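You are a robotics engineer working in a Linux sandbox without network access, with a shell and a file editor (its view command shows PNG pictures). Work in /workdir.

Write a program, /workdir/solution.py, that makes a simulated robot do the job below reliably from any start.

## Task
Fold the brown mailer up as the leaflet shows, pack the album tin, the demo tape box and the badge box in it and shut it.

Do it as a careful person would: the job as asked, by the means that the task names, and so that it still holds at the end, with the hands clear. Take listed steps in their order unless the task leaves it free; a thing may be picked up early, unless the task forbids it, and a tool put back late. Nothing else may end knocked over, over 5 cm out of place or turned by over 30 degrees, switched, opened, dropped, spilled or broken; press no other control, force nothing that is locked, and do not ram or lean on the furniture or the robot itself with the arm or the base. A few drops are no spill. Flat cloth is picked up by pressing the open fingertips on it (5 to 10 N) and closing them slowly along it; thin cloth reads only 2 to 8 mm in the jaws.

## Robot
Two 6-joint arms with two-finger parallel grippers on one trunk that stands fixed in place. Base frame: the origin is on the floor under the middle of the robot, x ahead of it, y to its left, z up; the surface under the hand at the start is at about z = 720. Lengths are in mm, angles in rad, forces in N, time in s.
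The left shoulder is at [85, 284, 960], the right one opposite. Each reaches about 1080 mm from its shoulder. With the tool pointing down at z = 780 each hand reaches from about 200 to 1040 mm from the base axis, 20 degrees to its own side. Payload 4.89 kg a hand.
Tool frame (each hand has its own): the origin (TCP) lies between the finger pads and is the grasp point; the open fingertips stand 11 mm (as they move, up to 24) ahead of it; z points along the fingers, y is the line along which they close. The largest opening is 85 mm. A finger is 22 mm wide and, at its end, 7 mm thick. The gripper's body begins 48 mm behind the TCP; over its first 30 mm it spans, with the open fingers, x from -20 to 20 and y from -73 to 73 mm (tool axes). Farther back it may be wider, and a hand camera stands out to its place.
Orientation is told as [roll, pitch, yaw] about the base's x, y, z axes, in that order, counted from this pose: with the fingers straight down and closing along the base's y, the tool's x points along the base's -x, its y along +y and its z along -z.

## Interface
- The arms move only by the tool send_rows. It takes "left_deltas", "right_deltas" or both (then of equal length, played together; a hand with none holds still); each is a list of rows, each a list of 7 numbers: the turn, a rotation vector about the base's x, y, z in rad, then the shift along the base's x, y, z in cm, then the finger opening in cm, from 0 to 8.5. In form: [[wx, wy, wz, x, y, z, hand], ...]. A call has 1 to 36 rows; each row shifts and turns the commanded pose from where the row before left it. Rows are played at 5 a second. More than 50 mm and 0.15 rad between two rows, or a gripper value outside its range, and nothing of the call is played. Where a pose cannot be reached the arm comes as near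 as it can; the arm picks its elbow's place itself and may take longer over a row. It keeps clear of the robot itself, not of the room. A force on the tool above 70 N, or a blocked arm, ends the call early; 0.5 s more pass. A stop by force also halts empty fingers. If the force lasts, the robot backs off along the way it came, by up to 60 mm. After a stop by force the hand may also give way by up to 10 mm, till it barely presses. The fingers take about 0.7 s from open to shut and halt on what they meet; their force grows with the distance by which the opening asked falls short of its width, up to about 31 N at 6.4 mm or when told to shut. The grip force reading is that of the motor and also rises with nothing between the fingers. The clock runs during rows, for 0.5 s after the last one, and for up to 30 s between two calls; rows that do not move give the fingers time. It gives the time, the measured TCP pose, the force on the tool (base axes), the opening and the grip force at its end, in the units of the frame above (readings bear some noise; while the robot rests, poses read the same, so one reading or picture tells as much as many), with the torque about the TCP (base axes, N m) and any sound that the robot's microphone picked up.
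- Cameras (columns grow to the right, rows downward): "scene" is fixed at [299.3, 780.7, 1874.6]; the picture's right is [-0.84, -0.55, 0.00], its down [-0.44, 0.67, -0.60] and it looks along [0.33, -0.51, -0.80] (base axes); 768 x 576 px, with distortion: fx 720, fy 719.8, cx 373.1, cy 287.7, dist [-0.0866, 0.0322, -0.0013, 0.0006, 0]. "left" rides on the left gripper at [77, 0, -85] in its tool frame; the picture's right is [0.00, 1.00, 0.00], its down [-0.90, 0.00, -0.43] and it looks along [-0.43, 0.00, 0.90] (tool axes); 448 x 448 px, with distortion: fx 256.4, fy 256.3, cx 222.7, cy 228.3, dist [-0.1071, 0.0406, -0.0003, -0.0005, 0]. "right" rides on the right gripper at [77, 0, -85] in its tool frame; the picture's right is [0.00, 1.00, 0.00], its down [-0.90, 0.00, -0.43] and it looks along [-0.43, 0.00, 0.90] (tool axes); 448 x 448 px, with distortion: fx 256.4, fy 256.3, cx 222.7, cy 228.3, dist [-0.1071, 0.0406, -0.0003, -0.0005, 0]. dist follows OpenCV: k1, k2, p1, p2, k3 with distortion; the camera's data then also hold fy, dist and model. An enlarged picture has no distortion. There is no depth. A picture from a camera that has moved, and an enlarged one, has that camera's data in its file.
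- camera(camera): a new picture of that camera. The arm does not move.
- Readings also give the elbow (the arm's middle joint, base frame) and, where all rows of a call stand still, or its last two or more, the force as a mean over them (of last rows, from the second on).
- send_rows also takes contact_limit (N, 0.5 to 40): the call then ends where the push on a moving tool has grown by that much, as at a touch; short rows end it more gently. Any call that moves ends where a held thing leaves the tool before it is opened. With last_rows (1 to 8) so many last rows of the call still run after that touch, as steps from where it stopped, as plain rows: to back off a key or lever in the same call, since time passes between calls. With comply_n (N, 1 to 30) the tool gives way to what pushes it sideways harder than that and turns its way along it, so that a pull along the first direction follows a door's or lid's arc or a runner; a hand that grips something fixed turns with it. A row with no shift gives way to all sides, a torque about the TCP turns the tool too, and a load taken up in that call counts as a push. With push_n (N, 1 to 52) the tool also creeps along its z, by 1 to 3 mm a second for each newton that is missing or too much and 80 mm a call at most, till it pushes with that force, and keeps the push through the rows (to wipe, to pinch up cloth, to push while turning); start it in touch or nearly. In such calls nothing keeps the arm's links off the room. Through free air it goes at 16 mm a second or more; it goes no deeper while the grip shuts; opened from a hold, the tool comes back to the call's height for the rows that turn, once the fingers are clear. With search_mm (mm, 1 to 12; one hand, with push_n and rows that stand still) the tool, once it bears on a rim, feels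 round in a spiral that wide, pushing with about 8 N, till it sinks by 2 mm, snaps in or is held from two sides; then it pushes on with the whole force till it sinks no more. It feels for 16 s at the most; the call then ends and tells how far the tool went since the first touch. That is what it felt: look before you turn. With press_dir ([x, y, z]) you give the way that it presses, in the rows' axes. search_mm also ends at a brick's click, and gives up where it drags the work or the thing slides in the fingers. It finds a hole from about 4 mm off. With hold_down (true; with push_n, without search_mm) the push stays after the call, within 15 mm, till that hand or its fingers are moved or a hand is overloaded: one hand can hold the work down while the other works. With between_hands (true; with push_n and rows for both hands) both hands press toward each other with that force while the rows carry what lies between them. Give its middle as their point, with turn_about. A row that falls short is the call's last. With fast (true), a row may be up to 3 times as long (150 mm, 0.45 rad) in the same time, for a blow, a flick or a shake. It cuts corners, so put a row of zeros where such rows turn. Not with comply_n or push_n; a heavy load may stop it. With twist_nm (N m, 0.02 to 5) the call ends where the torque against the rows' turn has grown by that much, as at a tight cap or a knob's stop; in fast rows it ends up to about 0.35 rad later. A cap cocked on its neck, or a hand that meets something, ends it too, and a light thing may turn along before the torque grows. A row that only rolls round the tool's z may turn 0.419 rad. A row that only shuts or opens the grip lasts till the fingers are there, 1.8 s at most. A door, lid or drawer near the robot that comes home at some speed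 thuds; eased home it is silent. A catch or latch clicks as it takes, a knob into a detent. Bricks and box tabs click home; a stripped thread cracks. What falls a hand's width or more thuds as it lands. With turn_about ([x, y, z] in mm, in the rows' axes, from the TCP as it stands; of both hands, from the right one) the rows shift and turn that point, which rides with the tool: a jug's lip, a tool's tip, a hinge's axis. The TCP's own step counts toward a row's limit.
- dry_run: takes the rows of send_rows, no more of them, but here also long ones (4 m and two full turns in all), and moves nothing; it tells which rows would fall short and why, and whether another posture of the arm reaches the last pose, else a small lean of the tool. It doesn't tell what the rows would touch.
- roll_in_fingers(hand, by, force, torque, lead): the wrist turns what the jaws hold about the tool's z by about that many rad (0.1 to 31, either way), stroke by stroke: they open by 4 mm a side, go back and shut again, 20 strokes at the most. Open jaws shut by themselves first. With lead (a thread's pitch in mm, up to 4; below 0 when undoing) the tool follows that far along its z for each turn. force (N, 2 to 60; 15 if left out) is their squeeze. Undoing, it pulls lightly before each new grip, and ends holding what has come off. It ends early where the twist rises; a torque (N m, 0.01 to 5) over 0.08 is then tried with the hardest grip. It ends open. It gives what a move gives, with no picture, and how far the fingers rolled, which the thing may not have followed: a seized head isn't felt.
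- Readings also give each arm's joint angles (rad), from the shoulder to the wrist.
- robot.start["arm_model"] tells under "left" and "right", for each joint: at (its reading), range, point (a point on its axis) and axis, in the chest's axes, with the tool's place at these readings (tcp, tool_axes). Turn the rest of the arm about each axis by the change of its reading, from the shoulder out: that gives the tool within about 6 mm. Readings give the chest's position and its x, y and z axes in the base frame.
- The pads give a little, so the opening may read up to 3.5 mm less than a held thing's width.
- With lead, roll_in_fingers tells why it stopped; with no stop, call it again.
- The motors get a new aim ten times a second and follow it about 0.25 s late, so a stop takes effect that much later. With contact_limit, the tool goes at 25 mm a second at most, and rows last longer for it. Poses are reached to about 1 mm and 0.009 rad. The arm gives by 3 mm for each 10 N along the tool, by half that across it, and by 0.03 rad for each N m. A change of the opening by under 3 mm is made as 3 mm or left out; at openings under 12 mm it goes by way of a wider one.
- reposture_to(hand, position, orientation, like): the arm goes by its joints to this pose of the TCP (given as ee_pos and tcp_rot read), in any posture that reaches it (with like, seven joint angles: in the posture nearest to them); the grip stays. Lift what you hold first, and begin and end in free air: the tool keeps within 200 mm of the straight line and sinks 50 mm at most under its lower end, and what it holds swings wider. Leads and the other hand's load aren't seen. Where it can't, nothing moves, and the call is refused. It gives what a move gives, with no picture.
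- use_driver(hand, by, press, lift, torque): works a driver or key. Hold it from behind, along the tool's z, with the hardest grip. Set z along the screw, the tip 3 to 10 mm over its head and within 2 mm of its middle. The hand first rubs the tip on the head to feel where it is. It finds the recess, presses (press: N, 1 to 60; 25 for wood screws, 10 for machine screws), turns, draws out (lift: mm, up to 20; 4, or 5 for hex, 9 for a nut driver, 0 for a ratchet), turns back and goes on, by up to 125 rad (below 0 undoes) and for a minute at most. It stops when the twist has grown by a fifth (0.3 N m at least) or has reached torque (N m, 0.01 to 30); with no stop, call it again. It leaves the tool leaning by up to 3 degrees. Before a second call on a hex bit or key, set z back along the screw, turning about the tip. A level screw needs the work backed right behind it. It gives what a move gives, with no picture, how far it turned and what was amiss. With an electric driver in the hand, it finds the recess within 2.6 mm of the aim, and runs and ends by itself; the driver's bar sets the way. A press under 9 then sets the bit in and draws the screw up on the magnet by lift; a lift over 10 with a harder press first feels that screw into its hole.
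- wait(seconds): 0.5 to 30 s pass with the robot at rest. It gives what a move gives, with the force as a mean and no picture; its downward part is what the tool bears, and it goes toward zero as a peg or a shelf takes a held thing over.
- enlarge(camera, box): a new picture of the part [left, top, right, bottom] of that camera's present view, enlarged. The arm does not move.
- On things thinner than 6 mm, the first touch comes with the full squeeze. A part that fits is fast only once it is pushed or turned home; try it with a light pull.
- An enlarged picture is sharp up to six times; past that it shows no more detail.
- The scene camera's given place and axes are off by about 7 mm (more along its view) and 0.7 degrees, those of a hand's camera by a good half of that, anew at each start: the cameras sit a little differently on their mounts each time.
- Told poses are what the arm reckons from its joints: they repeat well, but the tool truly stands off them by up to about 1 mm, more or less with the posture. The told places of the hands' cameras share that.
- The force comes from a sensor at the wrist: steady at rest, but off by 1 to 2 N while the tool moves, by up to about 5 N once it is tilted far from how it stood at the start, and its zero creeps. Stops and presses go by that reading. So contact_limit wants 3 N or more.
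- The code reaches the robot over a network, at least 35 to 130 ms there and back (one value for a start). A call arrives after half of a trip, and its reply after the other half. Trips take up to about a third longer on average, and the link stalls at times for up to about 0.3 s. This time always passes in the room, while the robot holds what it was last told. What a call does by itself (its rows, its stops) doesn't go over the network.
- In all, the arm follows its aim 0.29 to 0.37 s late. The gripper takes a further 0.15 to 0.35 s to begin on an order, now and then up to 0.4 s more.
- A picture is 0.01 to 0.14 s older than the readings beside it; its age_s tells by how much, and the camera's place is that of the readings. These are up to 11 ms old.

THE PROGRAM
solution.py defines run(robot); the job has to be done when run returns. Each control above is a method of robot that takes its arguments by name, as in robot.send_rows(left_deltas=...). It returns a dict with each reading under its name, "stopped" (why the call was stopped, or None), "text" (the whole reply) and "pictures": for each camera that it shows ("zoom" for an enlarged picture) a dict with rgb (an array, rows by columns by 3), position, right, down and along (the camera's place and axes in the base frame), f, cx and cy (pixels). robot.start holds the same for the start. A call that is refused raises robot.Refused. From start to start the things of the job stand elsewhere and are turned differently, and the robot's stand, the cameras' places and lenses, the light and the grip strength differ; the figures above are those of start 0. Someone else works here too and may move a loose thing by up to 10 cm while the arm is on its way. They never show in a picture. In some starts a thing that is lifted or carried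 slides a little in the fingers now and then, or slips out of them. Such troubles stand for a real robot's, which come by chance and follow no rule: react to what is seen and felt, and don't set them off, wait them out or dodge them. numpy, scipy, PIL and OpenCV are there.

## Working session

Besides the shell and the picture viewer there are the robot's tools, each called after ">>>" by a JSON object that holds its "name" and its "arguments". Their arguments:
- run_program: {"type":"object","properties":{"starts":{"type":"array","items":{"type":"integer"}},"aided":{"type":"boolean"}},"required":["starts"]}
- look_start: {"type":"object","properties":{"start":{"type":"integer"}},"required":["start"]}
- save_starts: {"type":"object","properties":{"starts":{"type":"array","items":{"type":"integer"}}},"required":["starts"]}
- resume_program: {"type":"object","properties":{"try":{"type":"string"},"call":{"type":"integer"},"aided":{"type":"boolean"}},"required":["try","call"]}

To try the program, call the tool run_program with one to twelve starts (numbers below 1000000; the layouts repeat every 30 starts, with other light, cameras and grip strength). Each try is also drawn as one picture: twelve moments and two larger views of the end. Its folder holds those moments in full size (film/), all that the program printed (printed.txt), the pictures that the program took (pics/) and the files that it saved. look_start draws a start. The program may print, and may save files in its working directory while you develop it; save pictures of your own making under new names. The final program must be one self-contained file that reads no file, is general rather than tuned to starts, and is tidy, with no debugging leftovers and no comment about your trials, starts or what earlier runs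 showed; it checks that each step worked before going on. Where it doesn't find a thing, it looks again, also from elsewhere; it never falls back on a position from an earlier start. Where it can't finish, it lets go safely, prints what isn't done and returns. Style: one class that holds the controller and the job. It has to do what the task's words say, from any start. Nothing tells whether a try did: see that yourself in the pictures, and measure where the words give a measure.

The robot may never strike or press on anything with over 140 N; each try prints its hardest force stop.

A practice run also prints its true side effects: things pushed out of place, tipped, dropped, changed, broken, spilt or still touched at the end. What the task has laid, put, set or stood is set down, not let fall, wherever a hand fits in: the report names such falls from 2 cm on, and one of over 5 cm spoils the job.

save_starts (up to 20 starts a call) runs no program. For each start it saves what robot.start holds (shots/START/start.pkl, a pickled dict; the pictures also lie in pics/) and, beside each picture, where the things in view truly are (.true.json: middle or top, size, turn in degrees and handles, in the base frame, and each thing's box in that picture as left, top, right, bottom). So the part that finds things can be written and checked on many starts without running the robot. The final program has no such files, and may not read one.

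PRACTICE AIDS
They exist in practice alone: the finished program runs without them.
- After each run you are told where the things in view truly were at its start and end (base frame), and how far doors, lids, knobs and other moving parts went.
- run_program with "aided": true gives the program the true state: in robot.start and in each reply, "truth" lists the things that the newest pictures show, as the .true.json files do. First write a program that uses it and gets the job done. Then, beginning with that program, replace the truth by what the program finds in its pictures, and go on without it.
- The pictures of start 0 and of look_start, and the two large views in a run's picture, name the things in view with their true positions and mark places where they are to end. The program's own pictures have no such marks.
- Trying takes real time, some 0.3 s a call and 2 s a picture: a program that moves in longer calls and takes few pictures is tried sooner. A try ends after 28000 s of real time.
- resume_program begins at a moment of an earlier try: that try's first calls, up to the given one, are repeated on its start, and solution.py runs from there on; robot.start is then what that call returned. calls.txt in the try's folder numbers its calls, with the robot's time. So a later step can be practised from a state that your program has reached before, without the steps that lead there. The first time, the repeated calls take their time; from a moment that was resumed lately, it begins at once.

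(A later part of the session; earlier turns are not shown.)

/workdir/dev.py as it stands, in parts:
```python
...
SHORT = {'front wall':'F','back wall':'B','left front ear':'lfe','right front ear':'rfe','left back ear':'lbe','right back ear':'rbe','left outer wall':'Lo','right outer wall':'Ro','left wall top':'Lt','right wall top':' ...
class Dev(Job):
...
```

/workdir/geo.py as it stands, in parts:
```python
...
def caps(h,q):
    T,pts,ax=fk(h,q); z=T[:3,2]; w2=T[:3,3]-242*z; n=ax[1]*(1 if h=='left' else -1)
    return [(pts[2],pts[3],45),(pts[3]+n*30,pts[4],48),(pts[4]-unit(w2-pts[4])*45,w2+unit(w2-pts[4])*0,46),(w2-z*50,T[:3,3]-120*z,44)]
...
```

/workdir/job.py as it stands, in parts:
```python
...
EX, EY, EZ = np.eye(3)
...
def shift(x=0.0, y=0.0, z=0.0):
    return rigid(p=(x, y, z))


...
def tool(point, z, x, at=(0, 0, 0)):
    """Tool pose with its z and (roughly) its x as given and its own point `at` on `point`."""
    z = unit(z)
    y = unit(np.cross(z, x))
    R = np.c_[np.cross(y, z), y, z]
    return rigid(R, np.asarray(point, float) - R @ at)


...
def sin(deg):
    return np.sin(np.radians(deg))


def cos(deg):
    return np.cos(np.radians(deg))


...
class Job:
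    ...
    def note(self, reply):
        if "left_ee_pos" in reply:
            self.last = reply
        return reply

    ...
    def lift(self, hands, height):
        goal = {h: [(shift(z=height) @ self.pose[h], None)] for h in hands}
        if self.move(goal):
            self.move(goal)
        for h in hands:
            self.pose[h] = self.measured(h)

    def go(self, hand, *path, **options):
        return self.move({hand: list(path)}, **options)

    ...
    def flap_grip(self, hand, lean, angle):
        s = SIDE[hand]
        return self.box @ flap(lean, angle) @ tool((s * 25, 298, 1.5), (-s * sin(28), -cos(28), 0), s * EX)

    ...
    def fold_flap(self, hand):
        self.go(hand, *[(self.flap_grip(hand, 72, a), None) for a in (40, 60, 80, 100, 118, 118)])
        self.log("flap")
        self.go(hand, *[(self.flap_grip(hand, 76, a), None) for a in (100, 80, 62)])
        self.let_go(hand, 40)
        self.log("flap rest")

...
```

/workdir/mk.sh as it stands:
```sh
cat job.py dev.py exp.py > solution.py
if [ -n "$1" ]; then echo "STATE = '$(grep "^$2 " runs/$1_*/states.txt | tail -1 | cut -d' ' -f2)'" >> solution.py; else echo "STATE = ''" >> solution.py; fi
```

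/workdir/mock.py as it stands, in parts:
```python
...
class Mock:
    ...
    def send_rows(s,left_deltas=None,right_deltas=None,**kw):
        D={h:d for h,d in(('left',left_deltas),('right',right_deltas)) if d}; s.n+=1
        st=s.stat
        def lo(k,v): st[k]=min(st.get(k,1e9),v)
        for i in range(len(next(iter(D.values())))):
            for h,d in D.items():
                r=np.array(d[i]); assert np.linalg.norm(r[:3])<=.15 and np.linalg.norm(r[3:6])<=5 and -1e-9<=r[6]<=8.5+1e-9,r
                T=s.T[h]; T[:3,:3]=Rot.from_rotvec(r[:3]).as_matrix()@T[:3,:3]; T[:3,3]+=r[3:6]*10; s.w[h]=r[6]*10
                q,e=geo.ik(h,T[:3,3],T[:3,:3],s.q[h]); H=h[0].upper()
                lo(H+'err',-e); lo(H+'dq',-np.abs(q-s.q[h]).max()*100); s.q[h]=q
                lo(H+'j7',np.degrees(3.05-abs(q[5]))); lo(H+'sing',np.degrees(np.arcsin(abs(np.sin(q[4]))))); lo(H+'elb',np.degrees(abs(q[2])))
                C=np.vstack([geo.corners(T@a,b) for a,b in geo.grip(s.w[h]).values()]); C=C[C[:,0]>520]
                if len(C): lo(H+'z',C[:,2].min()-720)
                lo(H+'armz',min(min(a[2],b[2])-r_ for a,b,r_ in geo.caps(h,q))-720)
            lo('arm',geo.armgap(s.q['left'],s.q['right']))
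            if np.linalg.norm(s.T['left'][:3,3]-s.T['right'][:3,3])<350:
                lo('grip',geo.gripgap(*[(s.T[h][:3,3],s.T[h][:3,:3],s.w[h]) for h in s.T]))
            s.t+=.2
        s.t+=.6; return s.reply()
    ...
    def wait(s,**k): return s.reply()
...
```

```bash
cd /workdir && cat geo.py util.py mont.py last.sh; ls runs; python3 mock.py 0
```

```text
import numpy as np, cv2, pickle
from scipy.spatial.transform import Rotation as Rot
from base import rot, frame, unit, R0
AM = pickle.load(open('shots/0/start.pkl','rb'))['arm_model']
def H(R=np.eye(3), p=(0,0,0)):
    T=np.eye(4); T[:3,:3]=R; T[:3,3]=p; return T
def hinge(p, ax, deg):
    R=rot(ax,deg); p=np.array(p,float); return H(R,p-R@p)
EAR=[(90,2.5),(142,2.5),(147,7),(147,53),(122,66.5),(90,69)]
WING=[(82.2,2),(92,3),(103,6.5),(113,13),(123,22),(135,35),(145.8,52),(145.8,90),(82.2,114)]
def panels(a):
    """a: dict of crease angles -> {name:(T,poly)} in the mailer frame"""
    g=lambda k:a.get(k,0); I=np.eye(4); o={}
    rect=lambda x0,x1,y0,y1:[(x0,y0),(x1,y0),(x1,y1),(x0,y1)]
    o['base']=(I,rect(-93.2,93.2,-61.3,61.3))
    F=hinge([0,-61.3,1.5],[-1,0,0],g('F')); B=hinge([0,61.3,1.5],[1,0,0],g('B'))
    o['F']=(F,rect(-90,90,-132.7,-61.3)); o['B']=(B,rect(-90,90,61.3,133.6))
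    L=B@hinge([0,133.6,1.5],[1,0,0],g('lid')); o['lid']=(L,rect(-82.2,82.2,133.6,254))
    o['tk']=(L@hinge([0,254,1.5],[1,0,0],g('tk')),[(-77,254),(77,254),(77,300),(71,315),(56,321),(-56,321),(-71,315),(-77,300)])
    for s,n in ((-1,'l'),(1,'r')):
        ax=[0,-s,0]; N=n.upper()
        o[n+'fe']=(F@hinge([90*s,0,1.5],ax,g(n+'fe')),[(s*x,-61.3-y) for x,y in EAR])
        o[n+'be']=(B@hinge([90*s,0,1.5],ax,g(n+'be')),[(s*x,61.3+y) for x,y in EAR])
        o[n+'w']=(L@hinge([82.2*s,0,1.5],ax,g(n+'w')),[(s*x,133.6+y) for x,y in WING])
        O=hinge([93.2*s,0,1.5],ax,g(N+'o')); o[N+'o']=(O,rect(93.2*s,166.4*s,-62,62))
        T=O@hinge([166.4*s,0,1.5],ax,g(N+'t')); o[N+'t']=(T,rect(166.4*s,172.7*s,-58,58))
        o[N+'i']=(T@hinge([172.7*s,0,1.5],ax,g(N+'i')),[(172.7*s,-58),(245*s,-55.5),(245*s,55.5),(172.7*s,58)])
    return o
_c={}
def cloud(n,poly):
    if n not in _c:
        P=np.array(poly,np.float32); lo,hi=P.min(0),P.max(0)
        pts=[(x,y) for x in np.arange(lo[0],hi[0],5) for y in np.arange(lo[1],hi[1],5) if cv2.pointPolygonTest(P,(float(x),float(y)),False)>=0]
        for p,q in zip(P,np.roll(P,-1,0)):
            pts+=list(np.linspace(p,q,int(np.linalg.norm(q-p)/2)+2))
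        _c[n]=np.c_[np.array(pts),np.full(len(pts),1.5),np.ones(len(pts))]
    return _c[n]
def tip(w): return 24.2-(57-np.sqrt(57**2-(w/2-5.5)**2))
def bx(x0,x1,y0,y1,z0,z1): return (H(p=[(x0+x1)/2,(y0+y1)/2,(z0+z1)/2]),np.abs([(x1-x0)/2,(y1-y0)/2,(z1-z0)/2]))
def link(a,b,r,hx):
    d=np.array([0,b[0]-a[0],b[1]-a[1]]); return (H(frame(d,np.cross(d,[1,0,0])),[0,(a[0]+b[0])/2,(a[1]+b[1])/2]),np.array([hx,r,np.linalg.norm(d)/2+r*.7]))
def grip(w):
    t=tip(w); h=w/2; o={}
    for s,n in ((1,'+'),(-1,'-')):
        o['pad'+n]=bx(-11,11,s*h,s*(h+7),t-37.5,t); o['back'+n]=bx(-8,8,s*(h+7),s*(h+11),t-37,t-6)
        o['knu'+n]=bx(-14,14,s*(h+2),s*(h+27),t-50,t-37.5)
        e=(s*np.interp(w,[0,40,85],[53,58,60]),np.interp(w,[0,40,85],[-62,-73,-85]))
        o['cpl'+n]=link((s*(h+22),t-45),e,7,14); o['inn'+n]=link((s*(h+9),t-43),(s*12.7,-78),6.5,19.5)
    o['palm']=bx(-20,20,-28,28,-80,-45)
    for k in range(3): o[f'body{k}']=(H(rot([0,0,1],30*k),[0,0,-140]),np.array([27.5,27.5,62]))
    o['body']=bx(-38,38,-15,15,-200,-80); o['bodyy']=bx(-15,15,-38,38,-200,-80)
    o['blk']=bx(-50,-30,-12,12,-122,-70); o['cam']=bx(60,98,-15,15,-112,-78); o['stalk']=bx(30,70,-6,6,-125,-100)
    return o
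def boxdist(T,hs,P):
    q=np.abs((P[:,:3]-T[:3,3])@T[:3,:3])-hs
    return (np.linalg.norm(np.maximum(q,0),axis=1)+np.minimum(q.max(1),0)).min()
CORN=np.array([[x,y,z] for x in(-1,1) for y in(-1,1) for z in(-1,1)])
def corners(T,hs): return (CORN*hs)@T[:3,:3].T+T[:3,3]
def clear(p,R,w,ang,Tm=np.eye(4),lim=8):
    """clearance of the gripper (pose in the table frame) to each panel"""
    G={k:(H(R,p)@T,hs) for k,(T,hs) in grip(w).items()}; out={}
    for n,(T,poly) in panels(ang).items():
        P=cloud(n,poly)@(Tm@T).T
        d,k=min((boxdist(Tb,hs,P)-1.5,k) for k,(Tb,hs) in G.items())
        if d<lim: out[n]=(round(float(d),1),k)
    d,k=min((corners(*v)[:,2].min(),k) for k,v in G.items())
    if d<lim: out['table']=(round(float(d),1),k)
    return out
def gripgap(a,b):
    Ga=[(H(a[1],a[0])@T,hs) for T,hs in grip(a[2]).values()]
    g=np.array([[x,y,z] for x in(-1,0,1) for y in(-1,0,1) for z in(-1,-.5,0,.5,1)])
    P=np.vstack([(g*hs)@(H(b[1],b[0])@T)[:3,:3].T+(H(b[1],b[0])@T)[:3,3] for T,hs in grip(b[2]).values()])
    return min(boxdist(T,hs,P) for T,hs in Ga)
def fk(h,q):
    m=AM[h]; T=np.eye(4); pts=[]; ax=[]
    for i in (0,1,3,4,5,6):
        p=np.array(m['point'][i])+[0,0,960]; a=np.array(m['axis'][i])
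        pts.append((T@np.r_[p,1])[:3]); ax.append(T[:3,:3]@a)
        T=T@hinge(p,a,np.degrees(q[len(pts)-1]-m['at'][i]))
    return T@H(np.array(m['tool_axes']).T,np.array(m['tcp'])+[0,0,960]),np.array(pts),np.array(ax)
def q0(h): return np.array([AM[h]['at'][i] for i in (0,1,3,4,5,6)])
def ik(h,p,R,q=None):
    q=q0(h) if q is None else q.copy(); rg=np.array([AM[h]['range'][i] for i in (0,1,3,4,5,6)])
    for it in range(60):
        T,pts,ax=fk(h,q); e=np.r_[(p-T[:3,3])/300,Rot.from_matrix(R@T[:3,:3].T).as_rotvec()]
        if np.linalg.norm(e)<1e-3: break
        J=np.r_[np.cross(ax,T[:3,3]-pts).T/300,ax.T]
        d=np.linalg.solve(J.T@J+1e-3*np.eye(6),J.T@e); q=np.clip(q+d*min(1,.4/np.abs(d).max()),rg[:,0],rg[:,1])
    return q,np.linalg.norm(e)*300
def caps(h,q):
    T,pts,ax=fk(h,q); z=T[:3,2]; w2=T[:3,3]-242*z; n=ax[1]*(1 if h=='left' else -1)
    return [(pts[2],pts[3],45),(pts[3]+n*30,pts[4],48),(pts[4]-unit(w2-pts[4])*45,w2+unit(w2-pts[4])*0,46),(w2-z*50,T[:3,3]-120*z,44)]
def armgap(ql,qr):
    o=1e9; t=np.linspace(0,1,12)[:,None]
    for a,b,r in caps('left',ql):
        for c,d,s in caps('right',qr):
            o=min(o,np.linalg.norm((a+(b-a)*t)[:,None]-(c+(d-c)*t)[None],axis=2).min()-r-s)
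    return o
def draw(ang,hands,Tm=np.eye(4),view=(-60,25),size=420,scale=0.85,at=(0,20,80)):
    az,el=np.radians(view); d=np.array([np.cos(az)*np.cos(el),np.sin(az)*np.cos(el),np.sin(el)])
    r=unit(np.cross([0,0,1],d)); u=np.cross(d,r); V=np.array([r,-u,d])
    img=np.full((size,size,3),255,np.uint8); zb=np.full((size,size),-1e9); Y,X=np.mgrid[:size,:size]
    def face(P,col):
        q=(P-at)@V.T*scale; q[:,:2]+=size/2; n=np.cross(q[1]-q[0],q[2]-q[0])
        if np.linalg.norm(n)<1e-6: return
        n=unit(n); m=np.zeros((size,size),np.uint8); I=np.round(q[:,:2]).astype(np.int32); cv2.fillPoly(m,[I],1); cv2.polylines(m,[I],True,2)
        ys,xs=np.nonzero(m)
        z=np.clip(q[0,2]-(n[0]*(xs-q[0,0])+n[1]*(ys-q[0,1]))/(n[2] if abs(n[2])>1e-3 else 1e-3),q[:,2].min(),q[:,2].max())
        k=z>zb[ys,xs]; ys,xs=ys[k],xs[k]; zb[ys,xs]=z[k]
        img[ys,xs]=(np.array(col)*(.55+.45*abs(n[2]))*np.where(m[ys,xs]==2,.5,1)[:,None]).astype(np.uint8)
    for n,(T,poly) in panels(ang).items():
        face((np.c_[np.array(poly),np.full(len(poly),1.5),np.ones(len(poly))]@(Tm@T).T)[:,:3],(235,185,110))
    for (p,R,w),col in zip(hands,((120,160,255),(130,230,130))):
        for T,hs in grip(w).values():
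            C=corners(H(R,p)@T,hs)
            for f in ((0,1,3,2),(4,5,7,6),(0,1,5,4),(2,3,7,6),(0,2,6,4),(1,3,7,5)): face(C[list(f)],col)
    return img
import numpy as np, json, cv2
from PIL import Image
def load(path):
    c=json.load(open(path.replace('.png','.json')))
    c={k:(np.array(v) if isinstance(v,list) else v) for k,v in c.items()}
    c['rgb']=np.array(Image.open(path).convert('RGB'))
    return c
def K(c): return np.array([[c['f'],0,c['cx']],[0,c.get('fy',c['f']),c['cy']],[0,0,1.]])
def D(c): return np.array(c.get('dist',[0,0,0,0,0]),float)
def Rm(c): return np.array([c['right'],c['down'],c['along']],float)
def back(c,uv,z=720):
    uv=np.array(uv,float).reshape(-1,1,2)
    n=cv2.undistortPoints(uv,K(c),D(c)).reshape(-1,2)
    d=np.c_[n,np.ones(len(n))]@Rm(c)
    p=np.array(c['position'],float)
    return p+d*((z-p[2])/d[:,2])[:,None]
def proj(c,P):
    q=(np.array(P,float).reshape(-1,3)-np.array(c['position']))@Rm(c).T
    x,y=q[:,0]/q[:,2],q[:,1]/q[:,2]
    k1,k2,p1,p2,k3=D(c)
    r2=x*x+y*y; g=1+k1*r2+k2*r2*r2+k3*r2**3
    xd=x*g+2*p1*x*y+p2*(r2+2*x*x); yd=y*g+p1*(r2+2*y*y)+2*p2*x*y
    return np.c_[c['f']*xd+c['cx'],c.get('fy',c['f'])*yd+c['cy']]
def ortho(c,o,ex,ey,xr,yr,res=1.0,z=None):
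    xs=np.arange(xr[0],xr[1],res); ys=np.arange(yr[1],yr[0],-res)
    X,Y=np.meshgrid(xs,ys)
    P=np.array(o,float)+X[...,None]*np.array(ex)+Y[...,None]*np.array(ey)
    uv=proj(c,P.reshape(-1,3)).reshape(X.shape+(2,)).astype(np.float32)
    return cv2.remap(c['rgb'],uv[...,0],uv[...,1],cv2.INTER_CUBIC)
import sys,glob
from PIL import Image, ImageDraw
# usage: mont.py [run|last] pattern cols width [first:last]
d=sorted(glob.glob('runs/*'))[-1] if sys.argv[1]=='last' else sorted(glob.glob('runs/*'+sys.argv[1]+'*'))[-1]
f=sorted(x for x in glob.glob(d+'/'+sys.argv[2]) if not x.endswith('json') and '/000_' not in x)
if len(sys.argv)>5:
    s=sys.argv[5]
    f=f[slice(*[int(x) if x else None for x in s.split(':')])] if ':' in s else [f[int(x)] for x in s.split(',')]
n=int(sys.argv[3]); w=int(sys.argv[4])
ims=[Image.open(x).convert('RGB') for x in f]
h=max(int(w*i.height/i.width) for i in ims)
W=Image.new('RGB',(n*w,h*((len(f)+n-1)//n)))
for k,(i,x) in enumerate(zip(ims,f)):
    i=i.resize((w,int(w*i.height/i.width)),Image.LANCZOS); ImageDraw.Draw(i).text((3,3),x.split('/')[-1],fill=(0,255,0)); W.paste(i,((k%n)*w,(k//n)*h))
W.save('tmp/m.png')
d=$(ls -d runs/* | sort | tail -1); echo $d; cat $d/log.txt; ls $d/pics | grep png | tr '\n' ' '
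002_start0
003_start0
004_start0
005_start13
006_start13
007_start13
008_start13
009_start13
010_start5
011_start0
012_start0
013_start0
014_start0
015_start0
016_start0
017_start0
018_start0
019_start0
020_start0
021_start0
022_start0
023_start0
024_start0
025_start0
top          t5 
gripped      t12 Rz=-1
lifted [0.0, 0.0, 0.0] t14 
set          t19 Rz=-4
gripped      t25 Rz=-1
lifted [0.0, 0.0, 0.0] t26 
set          t31 
gripped      t39 Relb=16 Rz=-4
lifted [0.0, 0.0, 0.0] t40 Relb=16
set          t45 Rdq=-33 Relb=16 Rz=-10
gripped      t51 Rdq=-32 Relb=16 Rz=-4
lifted [0.0, 0.0, 0.0] t52 Relb=16
set          t57 Rdq=-33 Relb=16 Rz=-10
gripped      t63 Rdq=-32 Relb=16 Rz=-4
lifted [0.0, 0.0, 0.0] t65 Relb=16
set          t69 Rdq=-33 Relb=16 Rz=-10
packed       t71 Rz=1
flap held    t77 
wing         t84 Rdq=-35 Relb=20
wing rest    t86 
flap held    t98 
wing         t104 
wing rest    t106 
flap         t110 Rarmz=-46
flap rest    t114 Rarmz=-15
forward      t123 
bending      t124 
bent         t126 
entered      t127 Larmz=-16
left         t128 Larmz=-14
lowered      t132 Ldq=-33
pressed [np.float64(598.0548186098171), np.float64(254.90656175028224), np.float64(808.9340285895511)] t134 
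shut         t135 
```

View /workdir/start0/pics/000_scene.png

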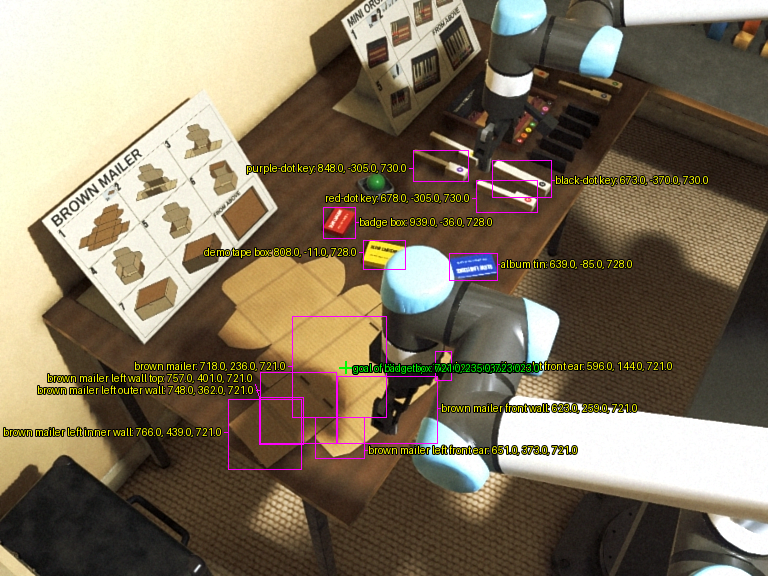

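```bash
cd /workdir && python3 - <<'E'
import re
s=open('job.py').read()
s=s.replace("""[(self.flap_grip(hand, 72, a), None) for a in (40, 60, 80, 100, 118, 118)]""","""[(self.flap_grip(hand, np.interp(a, (40, 100), (70, 56)), a), None) for a in (40, 60, 80, 100, 118, 118)]""")
s=s.replace("""[(self.flap_grip(hand, 76, a), None) for a in (100, 80, 62)]""","""[(self.flap_grip(hand, *a), None) for a in ((62, 100), (68, 80), (74, 62))]""")
open('job.py','w').write(s)
s=open('mock.py').read()
s=s.replace("lo(H+'armz',min(min(a[2],b[2])-r_ for a,b,r_ in geo.caps(h,q))-720)","lo(H+'armz',min([p[2]-r_ for a,b,r_ in geo.caps(h,q) for p in np.linspace(a,b,8) if p[0]+r_>505]+[1e9])-720)")
open('mock.py','w').write(s)
E
sh mk.sh 025 72; python3 mock.py 0 | tail -16
```

```text
flap held    t77 
wing         t84 Rdq=-35 Relb=20
wing rest    t86 
flap held    t98 
wing         t104 
wing rest    t106 
flap         t109 Rarmz=10
flap rest    t112 
forward      t122 
bending      t123 
bent         t125 
entered      t126 
left         t127 
lowered      t130 Ldq=-33
pressed [np.float64(598.0548186098171), np.float64(254.90656175028224), np.float64(808.9340285895511)] t133 
shut         t134 
```

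>>> {"name": "resume_program", "arguments": {"try": "025_start0", "call": 72, "aided": true}}

```text
start 0: the program ran to its end; ended at 309 s after 82 calls; force stops 0; side effects: none; picture: runs/026_start0/film.png
truly, at the start (base frame, mm): brown mailer middle [718.0, 236.0, 721.0], turned -103.0 degrees; album tin middle [639.0, -85.0, 728.0], turned 43.0 degrees; brown mailer inside top [721.0, 235.0, 723.0], turned -103.0 degrees; demo tape box middle [808.0, -11.0, 728.0], turned -162.0 degrees; badge box middle [939.0, -36.0, 728.0], turned -79.0 degrees; brown mailer left front ear middle [651.0, 373.0, 721.0], turned to -0.0 degrees (shut 90.0, open 0.0); red-dot key middle [678.0, -305.0, 730.0], turned -87.0 degrees; brown mailer front wall middle [623.0, 259.0, 721.0], turned to 0.0 degrees (shut 90.0, open 0.0); brown mailer right inner wall middle [669.0, 33.0, 721.0], turned to 0.0 degrees (shut 90.0, open 0.0); black-dot key middle [673.0, -370.0, 730.0], turned -92.0 degrees; brown mailer right wall top middle [678.0, 71.0, 721.0], turned to 0.0 degrees (shut 90.0, open 0.0); brown mailer left outer wall middle [748.0, 362.0, 721.0], turned to 0.0 degrees (shut 90.0, open 0.0); purple-dot key middle [848.0, -305.0, 730.0], turned -88.0 degrees; brown mailer right front ear middle [596.0, 144.0, 721.0], turned to -0.0 degrees (shut 90.0, open 0.0); brown mailer left wall top middle [757.0, 401.0, 721.0], turned to 0.0 degrees (shut 90.0, open 0.0); brown mailer left inner wall middle [766.0, 439.0, 721.0], turned to 0.0 degrees (shut 90.0, open 0.0)
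truly, at the end (base frame, mm): brown mailer middle [667.0, 230.0, 721.0], turned -65.0 degrees; album tin middle [671.0, 234.0, 731.0], turned 25.0 degrees; brown mailer inside top [671.0, 232.0, 723.0], turned -65.0 degrees; demo tape box middle [656.0, 237.0, 747.0], turned -170.0 degrees; badge box middle [645.0, 242.0, 763.0], turned -177.0 degrees; brown mailer tuck flap middle [749.0, 267.0, 942.0], turned to 24.8 degrees (shut 90.0, open 0.0); brown mailer lid middle [739.0, 263.0, 852.0], turned to -15.6 degrees (shut 90.0, open 0.0); brown mailer left wall top middle [630.0, 312.0, 795.0], turned to 83.2 degrees (shut 90.0, open 0.0); brown mailer left lid wing middle [693.0, 362.0, 852.0], turned to 1.2 degrees (shut 90.0, open 0.0); brown mailer front wall middle [610.0, 204.0, 758.0], turned to 88.1 degrees (shut 90.0, open 0.0); brown mailer right inner wall middle [710.0, 137.0, 794.0], turned to 65.1 degrees (shut 90.0, open 0.0); brown mailer left front ear middle [598.0, 298.0, 758.0], turned to 89.5 degrees (shut 90.0, open 0.0); brown mailer left inner wall middle [632.0, 309.0, 759.0], turned to 96.2 degrees (shut 90.0, open 0.0); brown mailer right lid wing middle [785.0, 164.0, 852.0], turned to -1.3 degrees (shut 90.0, open 0.0); brown mailer left outer wall middle [629.0, 315.0, 758.0], turned to 89.7 degrees (shut 90.0, open 0.0); brown mailer right wall top middle [725.0, 104.0, 782.0], turned to 49.4 degrees (shut 90.0, open 0.0)
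truly, parts that move: brown mailer left front ear turns from 90 (shut) to 0 (open) degrees: -0 at the start, -0 to 166.8 on the way, 89.5 at the end; brown mailer front wall turns from 90 (shut) to 0 (open) degrees: 0 at the start, 0 to 88.1 on the way, 88.1 at the end; brown mailer right inner wall turns from 90 (shut) to 0 (open) degrees: 0 at the start, -0.2 to 109.9 on the way, 65.1 at the end; brown mailer right wall top turns from 90 (shut) to 0 (open) degrees: 0 at the start, -0.3 to 92.4 on the way, 49.4 at the end; brown mailer left outer wall turns from 90 (shut) to 0 (open) degrees: 0 at the start, -0.6 to 90.2 on the way, 89.7 at the end; brown mailer right front ear turns from 90 (shut) to 0 (open) degrees: -0 at the start, -0 to 89.8 on the way, 85.4 at the end; brown mailer left wall top turns from 90 (shut) to 0 (open) degrees: 0 at the start, 0 to 95.9 on the way, 83.2 at the end; brown mailer left inner wall turns from 90 (shut) to 0 (open) degrees: 0 at the start, 0 to 110.2 on the way, 96.2 at the end
```

```bash
cd /workdir && sh last.sh; echo; tail -15 runs/026_start0/calls.txt; cat runs/026_start0/printed.txt | tail
```

```text
runs/026_start0
   STOP stopped in row 10 (right hand): the force on the tool changed by as much as was asked; the commanded pose now lies on the row's line, as far along as 
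#76 top t168 RF[1,-1,3] M[1,-1,1],-87,0 album[342,-17,8],43,0 demo [277,156,8],-162,0 badge[308,285,8],-79,0
#81 gripped t178 Rw52.7 M[1,-1,1],-87,0
#83 lifted [0.2, -0.2, -0.7] t180 Rw52.7 M[1,-1,1],-87,0 album[342,-17,118],43,0
   STOP stopped in row 4 (right hand): the force on the tool changed by as much as was asked; the commanded pose now lies on the row's line, as far along as t
#86 set t186 Rw52.7 M[1,-1,1],-87,0 album[-1,4,11],3,0 F=87
#91 gripped t195 Rw55.1 M[30,21,1],-79,0 album[25,26,11],11,0 rw=-1 Rt=69
#93 lifted [-0.2, 0.0, -0.6] t197 Rw55.1 M[30,21,1],-79,0 demo [277,156,118],-162,0 lid=-16
   STOP stopped in row 4 (right hand): the force on the tool changed by as much as was asked; the commanded pose now lies on the row's line, as far along as t
#96 set t202 Rw55.1 M[6,15,1],-73,0 album[4,20,11],18,0 demo [-1,4,27],-177,0
#101 gripped t212 Rw64.9 M[10,25,1],-67,0 album[8,32,11],24,0 demo [5,15,27],-171,0
#103 lifted [1.0, 0.4, -0.1] t215 Rw64.9 M[10,25,1],-67,0 badge[308,285,118],-79,0
   STOP stopped in row 4 (right hand): the force on the tool changed by as much as was asked; the commanded pose now lies on the row's line, as far along as t
#106 set t220 Rw64.9 M[10,25,1],-67,0 badge[190,-9,8],-79,0
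#111 gripped t230 Rw45.2 M[10,25,1],-67,0
#113 lifted [-0.1, 0.4, -1.2] t232 Rw45.2 M[10,25,1],-67,0 badge[190,-8,118],-79,0
   STOP stopped in row 4 (right hand): the force on the tool changed by as much as was asked; the commanded pose now lies on the row's line, as far along as t
#116 set t239 Rw45.2 M[10,25,1],-67,0 badge[-1,4,43],-177,0
#118 packed t242 M[10,25,1],-67,0
#124 flap held t250 LF[-2,-2,3] M[-2,8,2],-67,0 album[-2,14,11],23,0 demo [-10,-0,28],-172,0 badge[-20,-8,44],-178,0 tk=17 lid=-10
   | right hand out of reach, approached as far as the arm can: row 3 (row 3: joint 3 at its end (1 is at the shoulder); short by 18.0 mm and 0.087 rad)
   | right hand out of reach, approached as far as the arm can: row 1 (row 1: joint 3 at its end (1 is at the shoulder); short by 31.0 mm and 0.0 rad)
#126 wing t254 LF[-1,-1,4] Rerr94 M[-1,9,2],-67,0
   | right hand out of reach, approached as far as the arm can: row 4 (row 4: joint 3 at its end (1 is at the shoulder); short by 18.0 mm and 0.105 rad)
#127 wing rest t255 LF[-2,-1,4] Rerr176 M[-1,9,1],-67,0
#134 flap held t270 Rerr177 M[-1,9,1],-67,0 tk=6 lid=-11 B=88
#136 wing t276 LF[-52,-10,8] Lerr18 RF[49,8,-8] Rerr155 M[7,-26,1],-52,0 album[4,-21,11],38,0 demo [-1,-36,27],-157,0 badge[-8,-47,43],-164,0 lw=1 B=89
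#137 wing rest t278 Lerr3 RF[-1,-1,-2] Rerr177 M[5,-28,1],-51,0 album[3,-23,11],40,0 demo [-2,-40,27],-156,0 badge[-8,-49,43],-162,0
   STOP stopped in row 8 (right hand): the arm was blocked (forearm on something outside); the commanded pose is now the measured one
   | right hand out of reach, approached as far as the arm can: row 8 (row 8: joint 3 at its end (1 is at the shoulder); short by 4.0 mm and 0.07 rad)
#138 flap t280 Lerr2 RF[-2,-2,-2] M[5,-27,1],-50,0 demo [-2,-37,27],-155,0
#141 flap rest t285 Lerr2 RF[-1,-1,-2] M[18,-4,1],-65,0 album[16,1,11],25,0 demo [7,-12,27],-170,0 badge[-2,-20,43],-177,0 lid=-16 Ri=109
#144 forward t296 Lerr2 M[18,-4,1],-65,0 tk=25 Ri=65 rfe=85
#145 bending t297 Lerr2 M[18,-4,1],-65,0
#146 bent t299 LF[-2,-1,2] Lerr2 M[18,-4,1],-65,0 Ro=51
#148 entered t300 LF[-2,-1,2] Lerr2 M[18,-4,1],-65,0
#150 left t302 Lerr2 M[18,-4,1],-65,0 Rt=49
#151 lowered t305 Lerr2 M[18,-4,1],-65,0
#152 pressed [627.3, 231.1, 807.3] t308 Lerr2 M[18,-4,1],-65,0
#153 shut t309 M[18,-4,1],-65,0
150_scene.png 151_zoom.png 182_zoom.png 184_zoom.png 189_zoom.png 
140 284.0 s send_rows
141 285.1 s send_rows
142 290.2 s send_rows
143 293.4 s send_rows
144 295.7 s send_rows
145 297.4 s send_rows
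146 299.0 s send_rows
147 299.1 s enlarge
148 300.5 s send_rows
149 300.5 s enlarge
150 301.7 s send_rows
151 305.4 s send_rows
152 307.9 s send_rows
153 309.3 s send_rows
154 309.4 s enlarge
```

View /workdir/runs/026_start0/film.png

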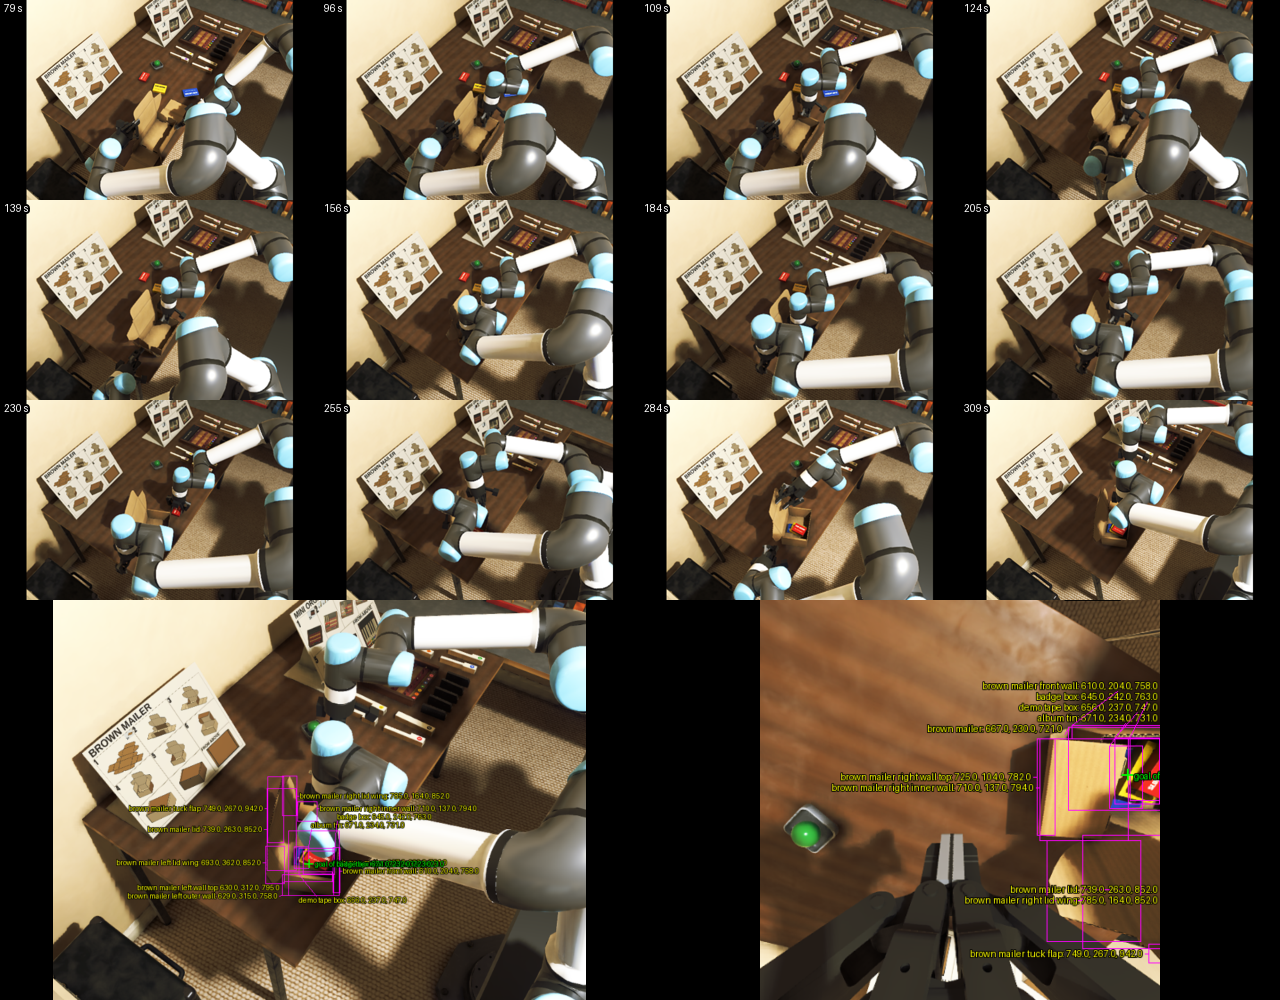

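```bash
cd /workdir && tail -32 runs/024_start0/log.txt | cut -c1-220; echo; cat runs/025_start0/log.txt | cut -c1-220
```

```text
#39 under t84 LF[1,-1,3] M[-6,-1,37],-87,13 lid=-8 Ro=-2 lbe=-1 B=90 rfe=82 rbe=89
#41 opened t88 RF[1,-3,-1] M[-1,-2,2],-87,0 Ri=5 Rt=5 Ro=64 rfe=85
#42 bend 150 t95 LF[-5,-0,3] Lerr2 RF[1,0,3] Rw36.7 M[-3,-2,2],-88,0 Ro=90 Ri=61 Rt=91 rfe=90 F=84
#43 bend 160 t97 LF[-3,-1,3] M[-2,-2,2],-88,0 Ri=69 Rt=92
#44 bend 170 t98 RF[0,1,-2] Rw22.4 M[-0,-2,2],-87,0 Ri=81 Ro=89 Rt=86
#45 bend 180 t100 Rw11.6 M[-0,-2,2],-87,0 Ri=108 Rt=69
#46 shut t101 RF[-1,2,-2] Rw10.5 M[-0,-2,2],-87,0 Ri=110
#48 down t102 RF[1,0,5] Rerr3 Rw9.9 M[-0,-2,2],-87,0 Rt=70
#50 open t104 M[-0,-2,2],-87,0 Ri=105 Rt=74

#39 under t84 LF[0,-0,3] M[-6,-1,37],-87,13 lid=-8 Ro=-2 lbe=-1 B=90 rfe=82 rbe=89
#41 opened t88 RF[1,-2,-0] M[-0,-2,2],-87,0 Ri=5 Rt=5 Ro=64 rfe=85
#42 bend 150 t96 LF[-3,-0,1] RF[3,-1,0] M[-1,-2,2],-87,0 Ri=58 Ro=89 Rt=91 rfe=89 F=84
#43 bend 160 t97 LF[-3,-1,2] M[-1,-2,2],-88,0 Ri=67 Rt=92
#44 bend 170 t99 Rw22.4 M[-0,-2,2],-87,0 Ri=82 Rt=85
#45 bend 180 t102 M[-0,-2,2],-87,0 Ri=109 Ro=90 Rt=69
#46 shut t103 LF[-0,-1,2] Rw9.9 M[-1,-2,3],-87,1 Rt=70
   STOP stopped in row 8 (right hand): the force on the tool changed by as much as was asked; the commanded pose now lies on the row's line, as far along as t
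#49 top t109 M[-0,-1,2],-87,0 Rt=69
t: 109.3
left_ee_pos: [710.8, 340.3, 904.6]
left_tcp_rot: [0.618, 1.326, 2.224]
left_wrist_force: [-0.7, 0.8, -0.6]
left_moment: [-0.09, -0.03, 0.09]
left_width: 2.7
left_finger_force: 25.3
left_joint angles: [-0.442, 0.747, 0.0, 1.449, 1.084, 0.463, 0.56]
left_elbow: [323.9, 536.8, 1271.8]
right_ee_pos: [642.9, 168.2, 821.6]
right_tcp_rot: [-0.003, 0.002, 0.051]
right_wrist_force: [0.8, -0.8, 1.6]
right_moment: [-0.04, 0.12, -0.01]
right_width: 0.0
right_finger_force: 25.1
right_joint angles: [0.628, 0.97, 0.0, 0.956, 1.923, 1.573, 0.576]
right_elbow: [340.1, -208.1, 1200.0]
right joints allow a turn about the tool's z of: [2.443, -3.491]
chest position: [-0.1, -0.1, 960.0]
chest axes: [[1.0, 0.0, 0.0], [0.0, 1.0, 0.0], [0.0, 0.0, 1.0]]
stopped in row 8 (right hand): the force on the tool changed by as much as was asked; the commanded pose now lies on the row's line, as far along as the tool got ['stopped', 'text', 't', 'left_ee_pos', 'left_tcp_rot', 'l
#50 seated t111 M[-0,-1,2],-87,0
#52 side held t114 Rw9.2 M[-0,-1,2],-87,0 Ri=110 Rt=70
#55 ready t120 Rw9.2 M[-0,-1,2],-87,0 Li=1 lid=-11
#56 ear t124 Rw9.2 M[-0,0,2],-87,0 lbe=168 Lt=1
#57 ear rest t126 Rw9.2 M[-0,-1,2],-87,0 lbe=86
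#58 ear t131 Rw9.2 M[-0,-2,2],-87,0 lfe=167
#59 ear rest t133 Rw9.2 M[-0,-1,2],-87,0 lfe=86
#61 under t135 Rw9.2 M[5,-2,28],-87,16 B=89
#63 opened t139 Rw9.2 M[-0,-1,2],-87,0 Li=5 Lt=5 Lo=63 B=88
#64 bend 150 t146 LF[-2,-1,1] Lw37.7 Rw9.2 M[1,-1,2],-87,0 Lo=90 Li=56 Lt=95 lbe=90 lfe=90
#65 bend 160 t148 Rw9.2 M[-0,-1,2],-87,0 Li=63 Lt=96 B=87
#66 bend 170 t150 Lw22.8 Rw9.2 M[-0,-1,2],-87,0 Li=80 Lo=89 Lt=87
#67 bend 180 t152 LF[3,-1,-2] Lw11.6 RF[-2,0,1] Rw9.2 M[-1,-1,3],-87,0 Li=109 Lt=70
#68 shut t153 LF[2,-0,-4] Lw9.9 RF[-1,-1,2] Rw9.2 M[-0,-1,2],-87,0 Li=110
   STOP stopped in row 8 (left hand): the force on the tool changed by as much as was asked; the commanded pose now lies on the row's line, as far along as th
   | heard: click, click
#71 top t159 Rw9.2 M[-0,-1,2],-87,0 Lt=83 Li=96
t: 158.7
left_ee_pos: [632.9, 346.7, 820.7]
left_tcp_rot: [0.002, 0.0, 0.047]
left_wrist_force: [-0.6, -0.2, 1.9]
left_moment: [0.03, -0.15, 0.0]
left_width: 0.0
left_finger_force: 25.0
left_joint angles: [-0.106, 0.456, 0.0, 1.908, 2.363, 1.573, -0.059]
left_elbow: [246.0, 433.2, 1342.1]
right_ee_pos: [643.2, 166.5, 764.3]
right_tcp_rot: [0.0, 0.0, 0.054]
right_wrist_force: [0.6, -0.1, 0.2]
right_moment: [-0.02, -0.11, -0.06]
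right_width: 9.2
right_finger_force: 30.6
right_joint angles: [0.625, 1.03, 0.0, 0.997, 2.026, 1.569, 0.571]
right_elbow: [351.1, -201.0, 1178.9]
left joints allow a turn about the tool's z of: [2.967, -2.967]
chest position: [-0.1, -0.1, 960.0]
chest axes: [[1.0, 0.0, 0.0], [0.0, 1.0, 0.0], [0.0, 0.0, 1.0]]
heard: click, click
stopped in row 8 (left hand): the force on the tool changed by as much as was asked; the commanded pose now lies on the row's line, as far along as the tool got ['stopped', 'text', 't', 'left_ee_pos', 'left_tcp_rot', 'le
#72 seated t160 Rw9.2 M[-0,-1,2],-87,0
```

```bash
cd /workdir && cp exp.py exp_lid.py && cat > exp.py <<'E'


def run(robot):
    j = Dev(robot)
    def p(tag):
        r = j.note(robot.wait(seconds=0.5))
        a = {SHORT[t['name'][13:]]: t['now'] for t in r['truth'] if t['name'][13:] in SHORT}
        o, t, i = a.get('Ro', 90), a.get('Rt', 0), a.get('Ri', 0)
        X = 93.2 + 73.2 * cos(o) + 6.3 * cos(o + t) + 74.5 * cos(o + t + i); Z = 1.5 + 73.2 * sin(o) + 6.3 * sin(o + t) + 74.5 * sin(o + t + i)
        print(tag, a.get('Ro'), t, i, f"X{X:.1f} Z{Z:.1f} w{r['right_width']} F{r['right_wrist_force']} z{r['right_ee_pos'][2]-720:.1f}", a.get('rfe'), a.get('rbe'), a.get('F'), a.get('B'), file=j.f, flush=True)
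    p('held')
    j.go('left', (j.box @ tool((-300, -20, 220), -EZ, -EY), 75))
    p('held')
    j.go('right', (None, 14)); p('14')
    j.go('right', (None, 25)); p('25')
    j.go('right', (None, 0)); p('0')
    for k in range(4):
        j.go('right', (shift(z=-3) @ j.pose['right'], None)); p('down')
    j.go('right', (None, 14)); p('14')
    j.go('right', (None, 25)); p('25')
    j.go('right', (shift(z=-25) @ j.pose['right'], None), step=2, contact_limit=4); p('palm')
    j.go('right', (None, 0)); p('0')
    for k in range(4):
        j.go('right', (shift(z=-3) @ j.pose['right'], None)); p('down')
    j.go('right', (None, 25)); p('25')
    j.lift(['right'], 90); p('up')
E
sh mk.sh 025 72
```

```text
(no output)
```

>>> {"name": "resume_program", "arguments": {"try": "025_start0", "call": 72, "aided": true}}

```text
start 0: the program ran to its end; ended at 203 s after 37 calls; force stops 0; side effects: none; picture: runs/027_start0/film.png
truly, at the start (base frame, mm): brown mailer middle [718.0, 236.0, 721.0], turned -103.0 degrees; album tin middle [639.0, -85.0, 728.0], turned 43.0 degrees; brown mailer inside top [721.0, 235.0, 723.0], turned -103.0 degrees; demo tape box middle [808.0, -11.0, 728.0], turned -162.0 degrees; badge box middle [939.0, -36.0, 728.0], turned -79.0 degrees; brown mailer left front ear middle [651.0, 373.0, 721.0], turned to -0.0 degrees (shut 90.0, open 0.0); red-dot key middle [678.0, -305.0, 730.0], turned -87.0 degrees; brown mailer front wall middle [623.0, 259.0, 721.0], turned to 0.0 degrees (shut 90.0, open 0.0); brown mailer right inner wall middle [669.0, 33.0, 721.0], turned to 0.0 degrees (shut 90.0, open 0.0); black-dot key middle [673.0, -370.0, 730.0], turned -92.0 degrees; brown mailer right wall top middle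 [678.0, 71.0, 721.0], turned to 0.0 degrees (shut 90.0, open 0.0); brown mailer left outer wall middle [748.0, 362.0, 721.0], turned to 0.0 degrees (shut 90.0, open 0.0); purple-dot key middle [848.0, -305.0, 730.0], turned -88.0 degrees; brown mailer right front ear middle [596.0, 144.0, 721.0], turned to -0.0 degrees (shut 90.0, open 0.0); brown mailer left wall top middle [757.0, 401.0, 721.0], turned to 0.0 degrees (shut 90.0, open 0.0); brown mailer left inner wall middle [766.0, 439.0, 721.0], turned to 0.0 degrees (shut 90.0, open 0.0)
truly, at the end (base frame, mm): brown mailer middle [639.0, 258.0, 721.0], turned -87.0 degrees; album tin middle [639.0, -85.0, 728.0], turned 43.0 degrees; brown mailer inside top [643.0, 258.0, 723.0], turned -87.0 degrees; demo tape box middle [808.0, -11.0, 728.0], turned -162.0 degrees; badge box middle [939.0, -36.0, 728.0], turned -79.0 degrees; brown mailer right wall top middle [643.0, 168.0, 795.0], turned to 80.7 degrees (shut 90.0, open 0.0); brown mailer right inner wall middle [643.0, 172.0, 760.0], turned to 98.6 degrees (shut 90.0, open 0.0); brown mailer right outer wall middle [644.0, 165.0, 758.0], turned to 89.7 degrees (shut 90.0, open 0.0); brown mailer right front ear middle [609.0, 166.0, 757.0], turned to 89.6 degrees (shut 90.0, open 0.0); brown mailer right back ear middle [678.0, 170.0, 757.0], turned to 89.6 degrees (shut 90.0, open 0.0); brown mailer right lid wing middle [720.0, 153.0, 853.0], turned to -0.2 degrees (shut 90.0, open 0.0); brown mailer lid middle [714.0, 262.0, 853.0], turned to -11.7 degrees (shut 90.0, open 0.0); brown mailer back wall middle [701.0, 261.0, 758.0], turned to 89.1 degrees (shut 90.0, open 0.0); brown mailer front wall middle [577.0, 255.0, 758.0], turned to 89.2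 degrees (shut 90.0, open 0.0); brown mailer tuck flap middle [734.0, 263.0, 943.0], turned to 0.0 degrees (shut 90.0, open 0.0); brown mailer left wall top middle [634.0, 348.0, 795.0], turned to 83.3 degrees (shut 90.0, open 0.0)
truly, parts that move: brown mailer left front ear turns from 90 (shut) to 0 (open) degrees: -0 at the start, -0 to 89.6 on the way, 89.5 at the end; brown mailer front wall turns from 90 (shut) to 0 (open) degrees: 0 at the start, 0 to 89.2 on the way, 89.2 at the end; brown mailer right inner wall turns from 90 (shut) to 0 (open) degrees: 0 at the start, 0 to 110 on the way, 98.6 at the end; brown mailer right wall top turns from 90 (shut) to 0 (open) degrees: 0 at the start, 0 to 80.7 on the way, 80.7 at the end; brown mailer left outer wall turns from 90 (shut) to 0 (open) degrees: 0 at the start, 0 to 89.7 on the way, 89.7 at the end; brown mailer right front ear turns from 90 (shut) to 0 (open) degrees: -0 at the start, -0 to 89.6 on the way, 89.6 at the end; brown mailer left wall top turns from 90 (shut) to 0 (open) degrees: 0 at the start, 0 to 83.3 on the way, 83.3 at the end; brown mailer left inner wall turns from 90 (shut) to 0 (open) degrees: 0 at the start, 0 to 96.1 on the way, 96.1 at the end
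```

```bash
cd /workdir && sh last.sh | cut -c1-200
```

```text
runs/027_start0
held 90.0 70.5 109.6 X87.4 Z2.3 w9.2 F[0.4, -0.5, 0.0] z44.2 89.6 89.6 86.1 86.6
held 90.0 70.5 109.6 X87.4 Z2.3 w9.2 F[0.8, -0.2, -0.2] z44.2 89.6 89.6 86.3 86.6
14 89.9 69.4 109.5 X85.9 Z2.4 w13.9 F[0.9, -0.3, -0.3] z44.2 89.6 89.6 86.6 86.7
25 89.9 69.4 109.5 X85.9 Z2.4 w25.2 F[0.7, -0.5, -0.3] z44.2 89.6 89.6 86.6 86.7
0 90.0 70.1 110.0 X87.4 Z2.3 w9.2 F[0.6, -0.1, -0.7] z44.2 89.6 89.6 86.8 86.8
down 90.0 70.1 110.0 X87.4 Z2.3 w9.2 F[-0.1, -1.1, 6.2] z44.1 89.6 89.6 86.9 86.8
down 90.0 70.2 109.9 X87.4 Z2.3 w9.2 F[-1.4, -2.1, 10.8] z44.1 89.6 89.6 86.9 86.8
down 90.0 70.4 109.7 X87.4 Z2.3 w9.2 F[-2.8, -3.6, 15.9] z44.1 89.6 89.6 86.9 86.8
down 90.0 71.4 108.7 X87.4 Z2.2 w9.2 F[-5.4, -5.5, 23.3] z43.9 89.6 89.6 87.0 86.8
14 89.8 72.1 107.1 X86.2 Z2.2 w13.9 F[0.9, -0.5, -0.8] z44.0 89.6 89.6 87.0 86.8
25 89.8 72.1 107.1 X86.2 Z2.2 w25.2 F[1.0, -0.2, -0.8] z44.0 89.6 89.6 87.0 86.8
   STOP stopped in row 5 (right hand): the force on the tool changed by as much as was asked; the commanded pose now lies on the row's line, as far along as t
   | heard: click, click
palm 89.7 80.4 98.9 X86.1 Z1.3 w25.2 F[0.6, 0.6, 0.2] z28.8 89.6 89.6 88.9 88.9
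0 89.8 80.6 99.7 X87.4 Z1.3 w9.2 F[0.0, 0.2, 0.2] z28.7 89.6 89.6 89.0 88.9
down 89.9 80.6 99.7 X87.4 Z1.2 w9.2 F[-2.0, -0.9, 9.4] z28.5 89.6 89.6 89.1 89.0
down 90.0 80.6 99.7 X87.4 Z1.2 w9.2 F[-3.4, -2.2, 13.5] z28.4 89.6 89.6 89.1 89.0
down 90.0 80.6 99.7 X87.4 Z1.2 w9.2 F[-3.0, -2.2, 18.8] z28.4 89.6 89.6 89.1 89.0
down 90.0 80.7 99.7 X87.5 Z1.2 w9.2 F[-2.7, -2.4, 21.7] z28.4 89.6 89.6 89.1 89.0
25 89.7 80.7 98.6 X86.1 Z1.3 w25.2 F[0.1, -0.5, -0.3] z28.6 89.6 89.6 89.2 89.1
up 89.7 80.7 98.6 X86.1 Z1.3 w25.2 F[0.1, -0.1, -0.8] z106.8 89.6 89.6 89.2 89.1ls: cannot access 'runs/027_start0/pics': No such file or directory
```

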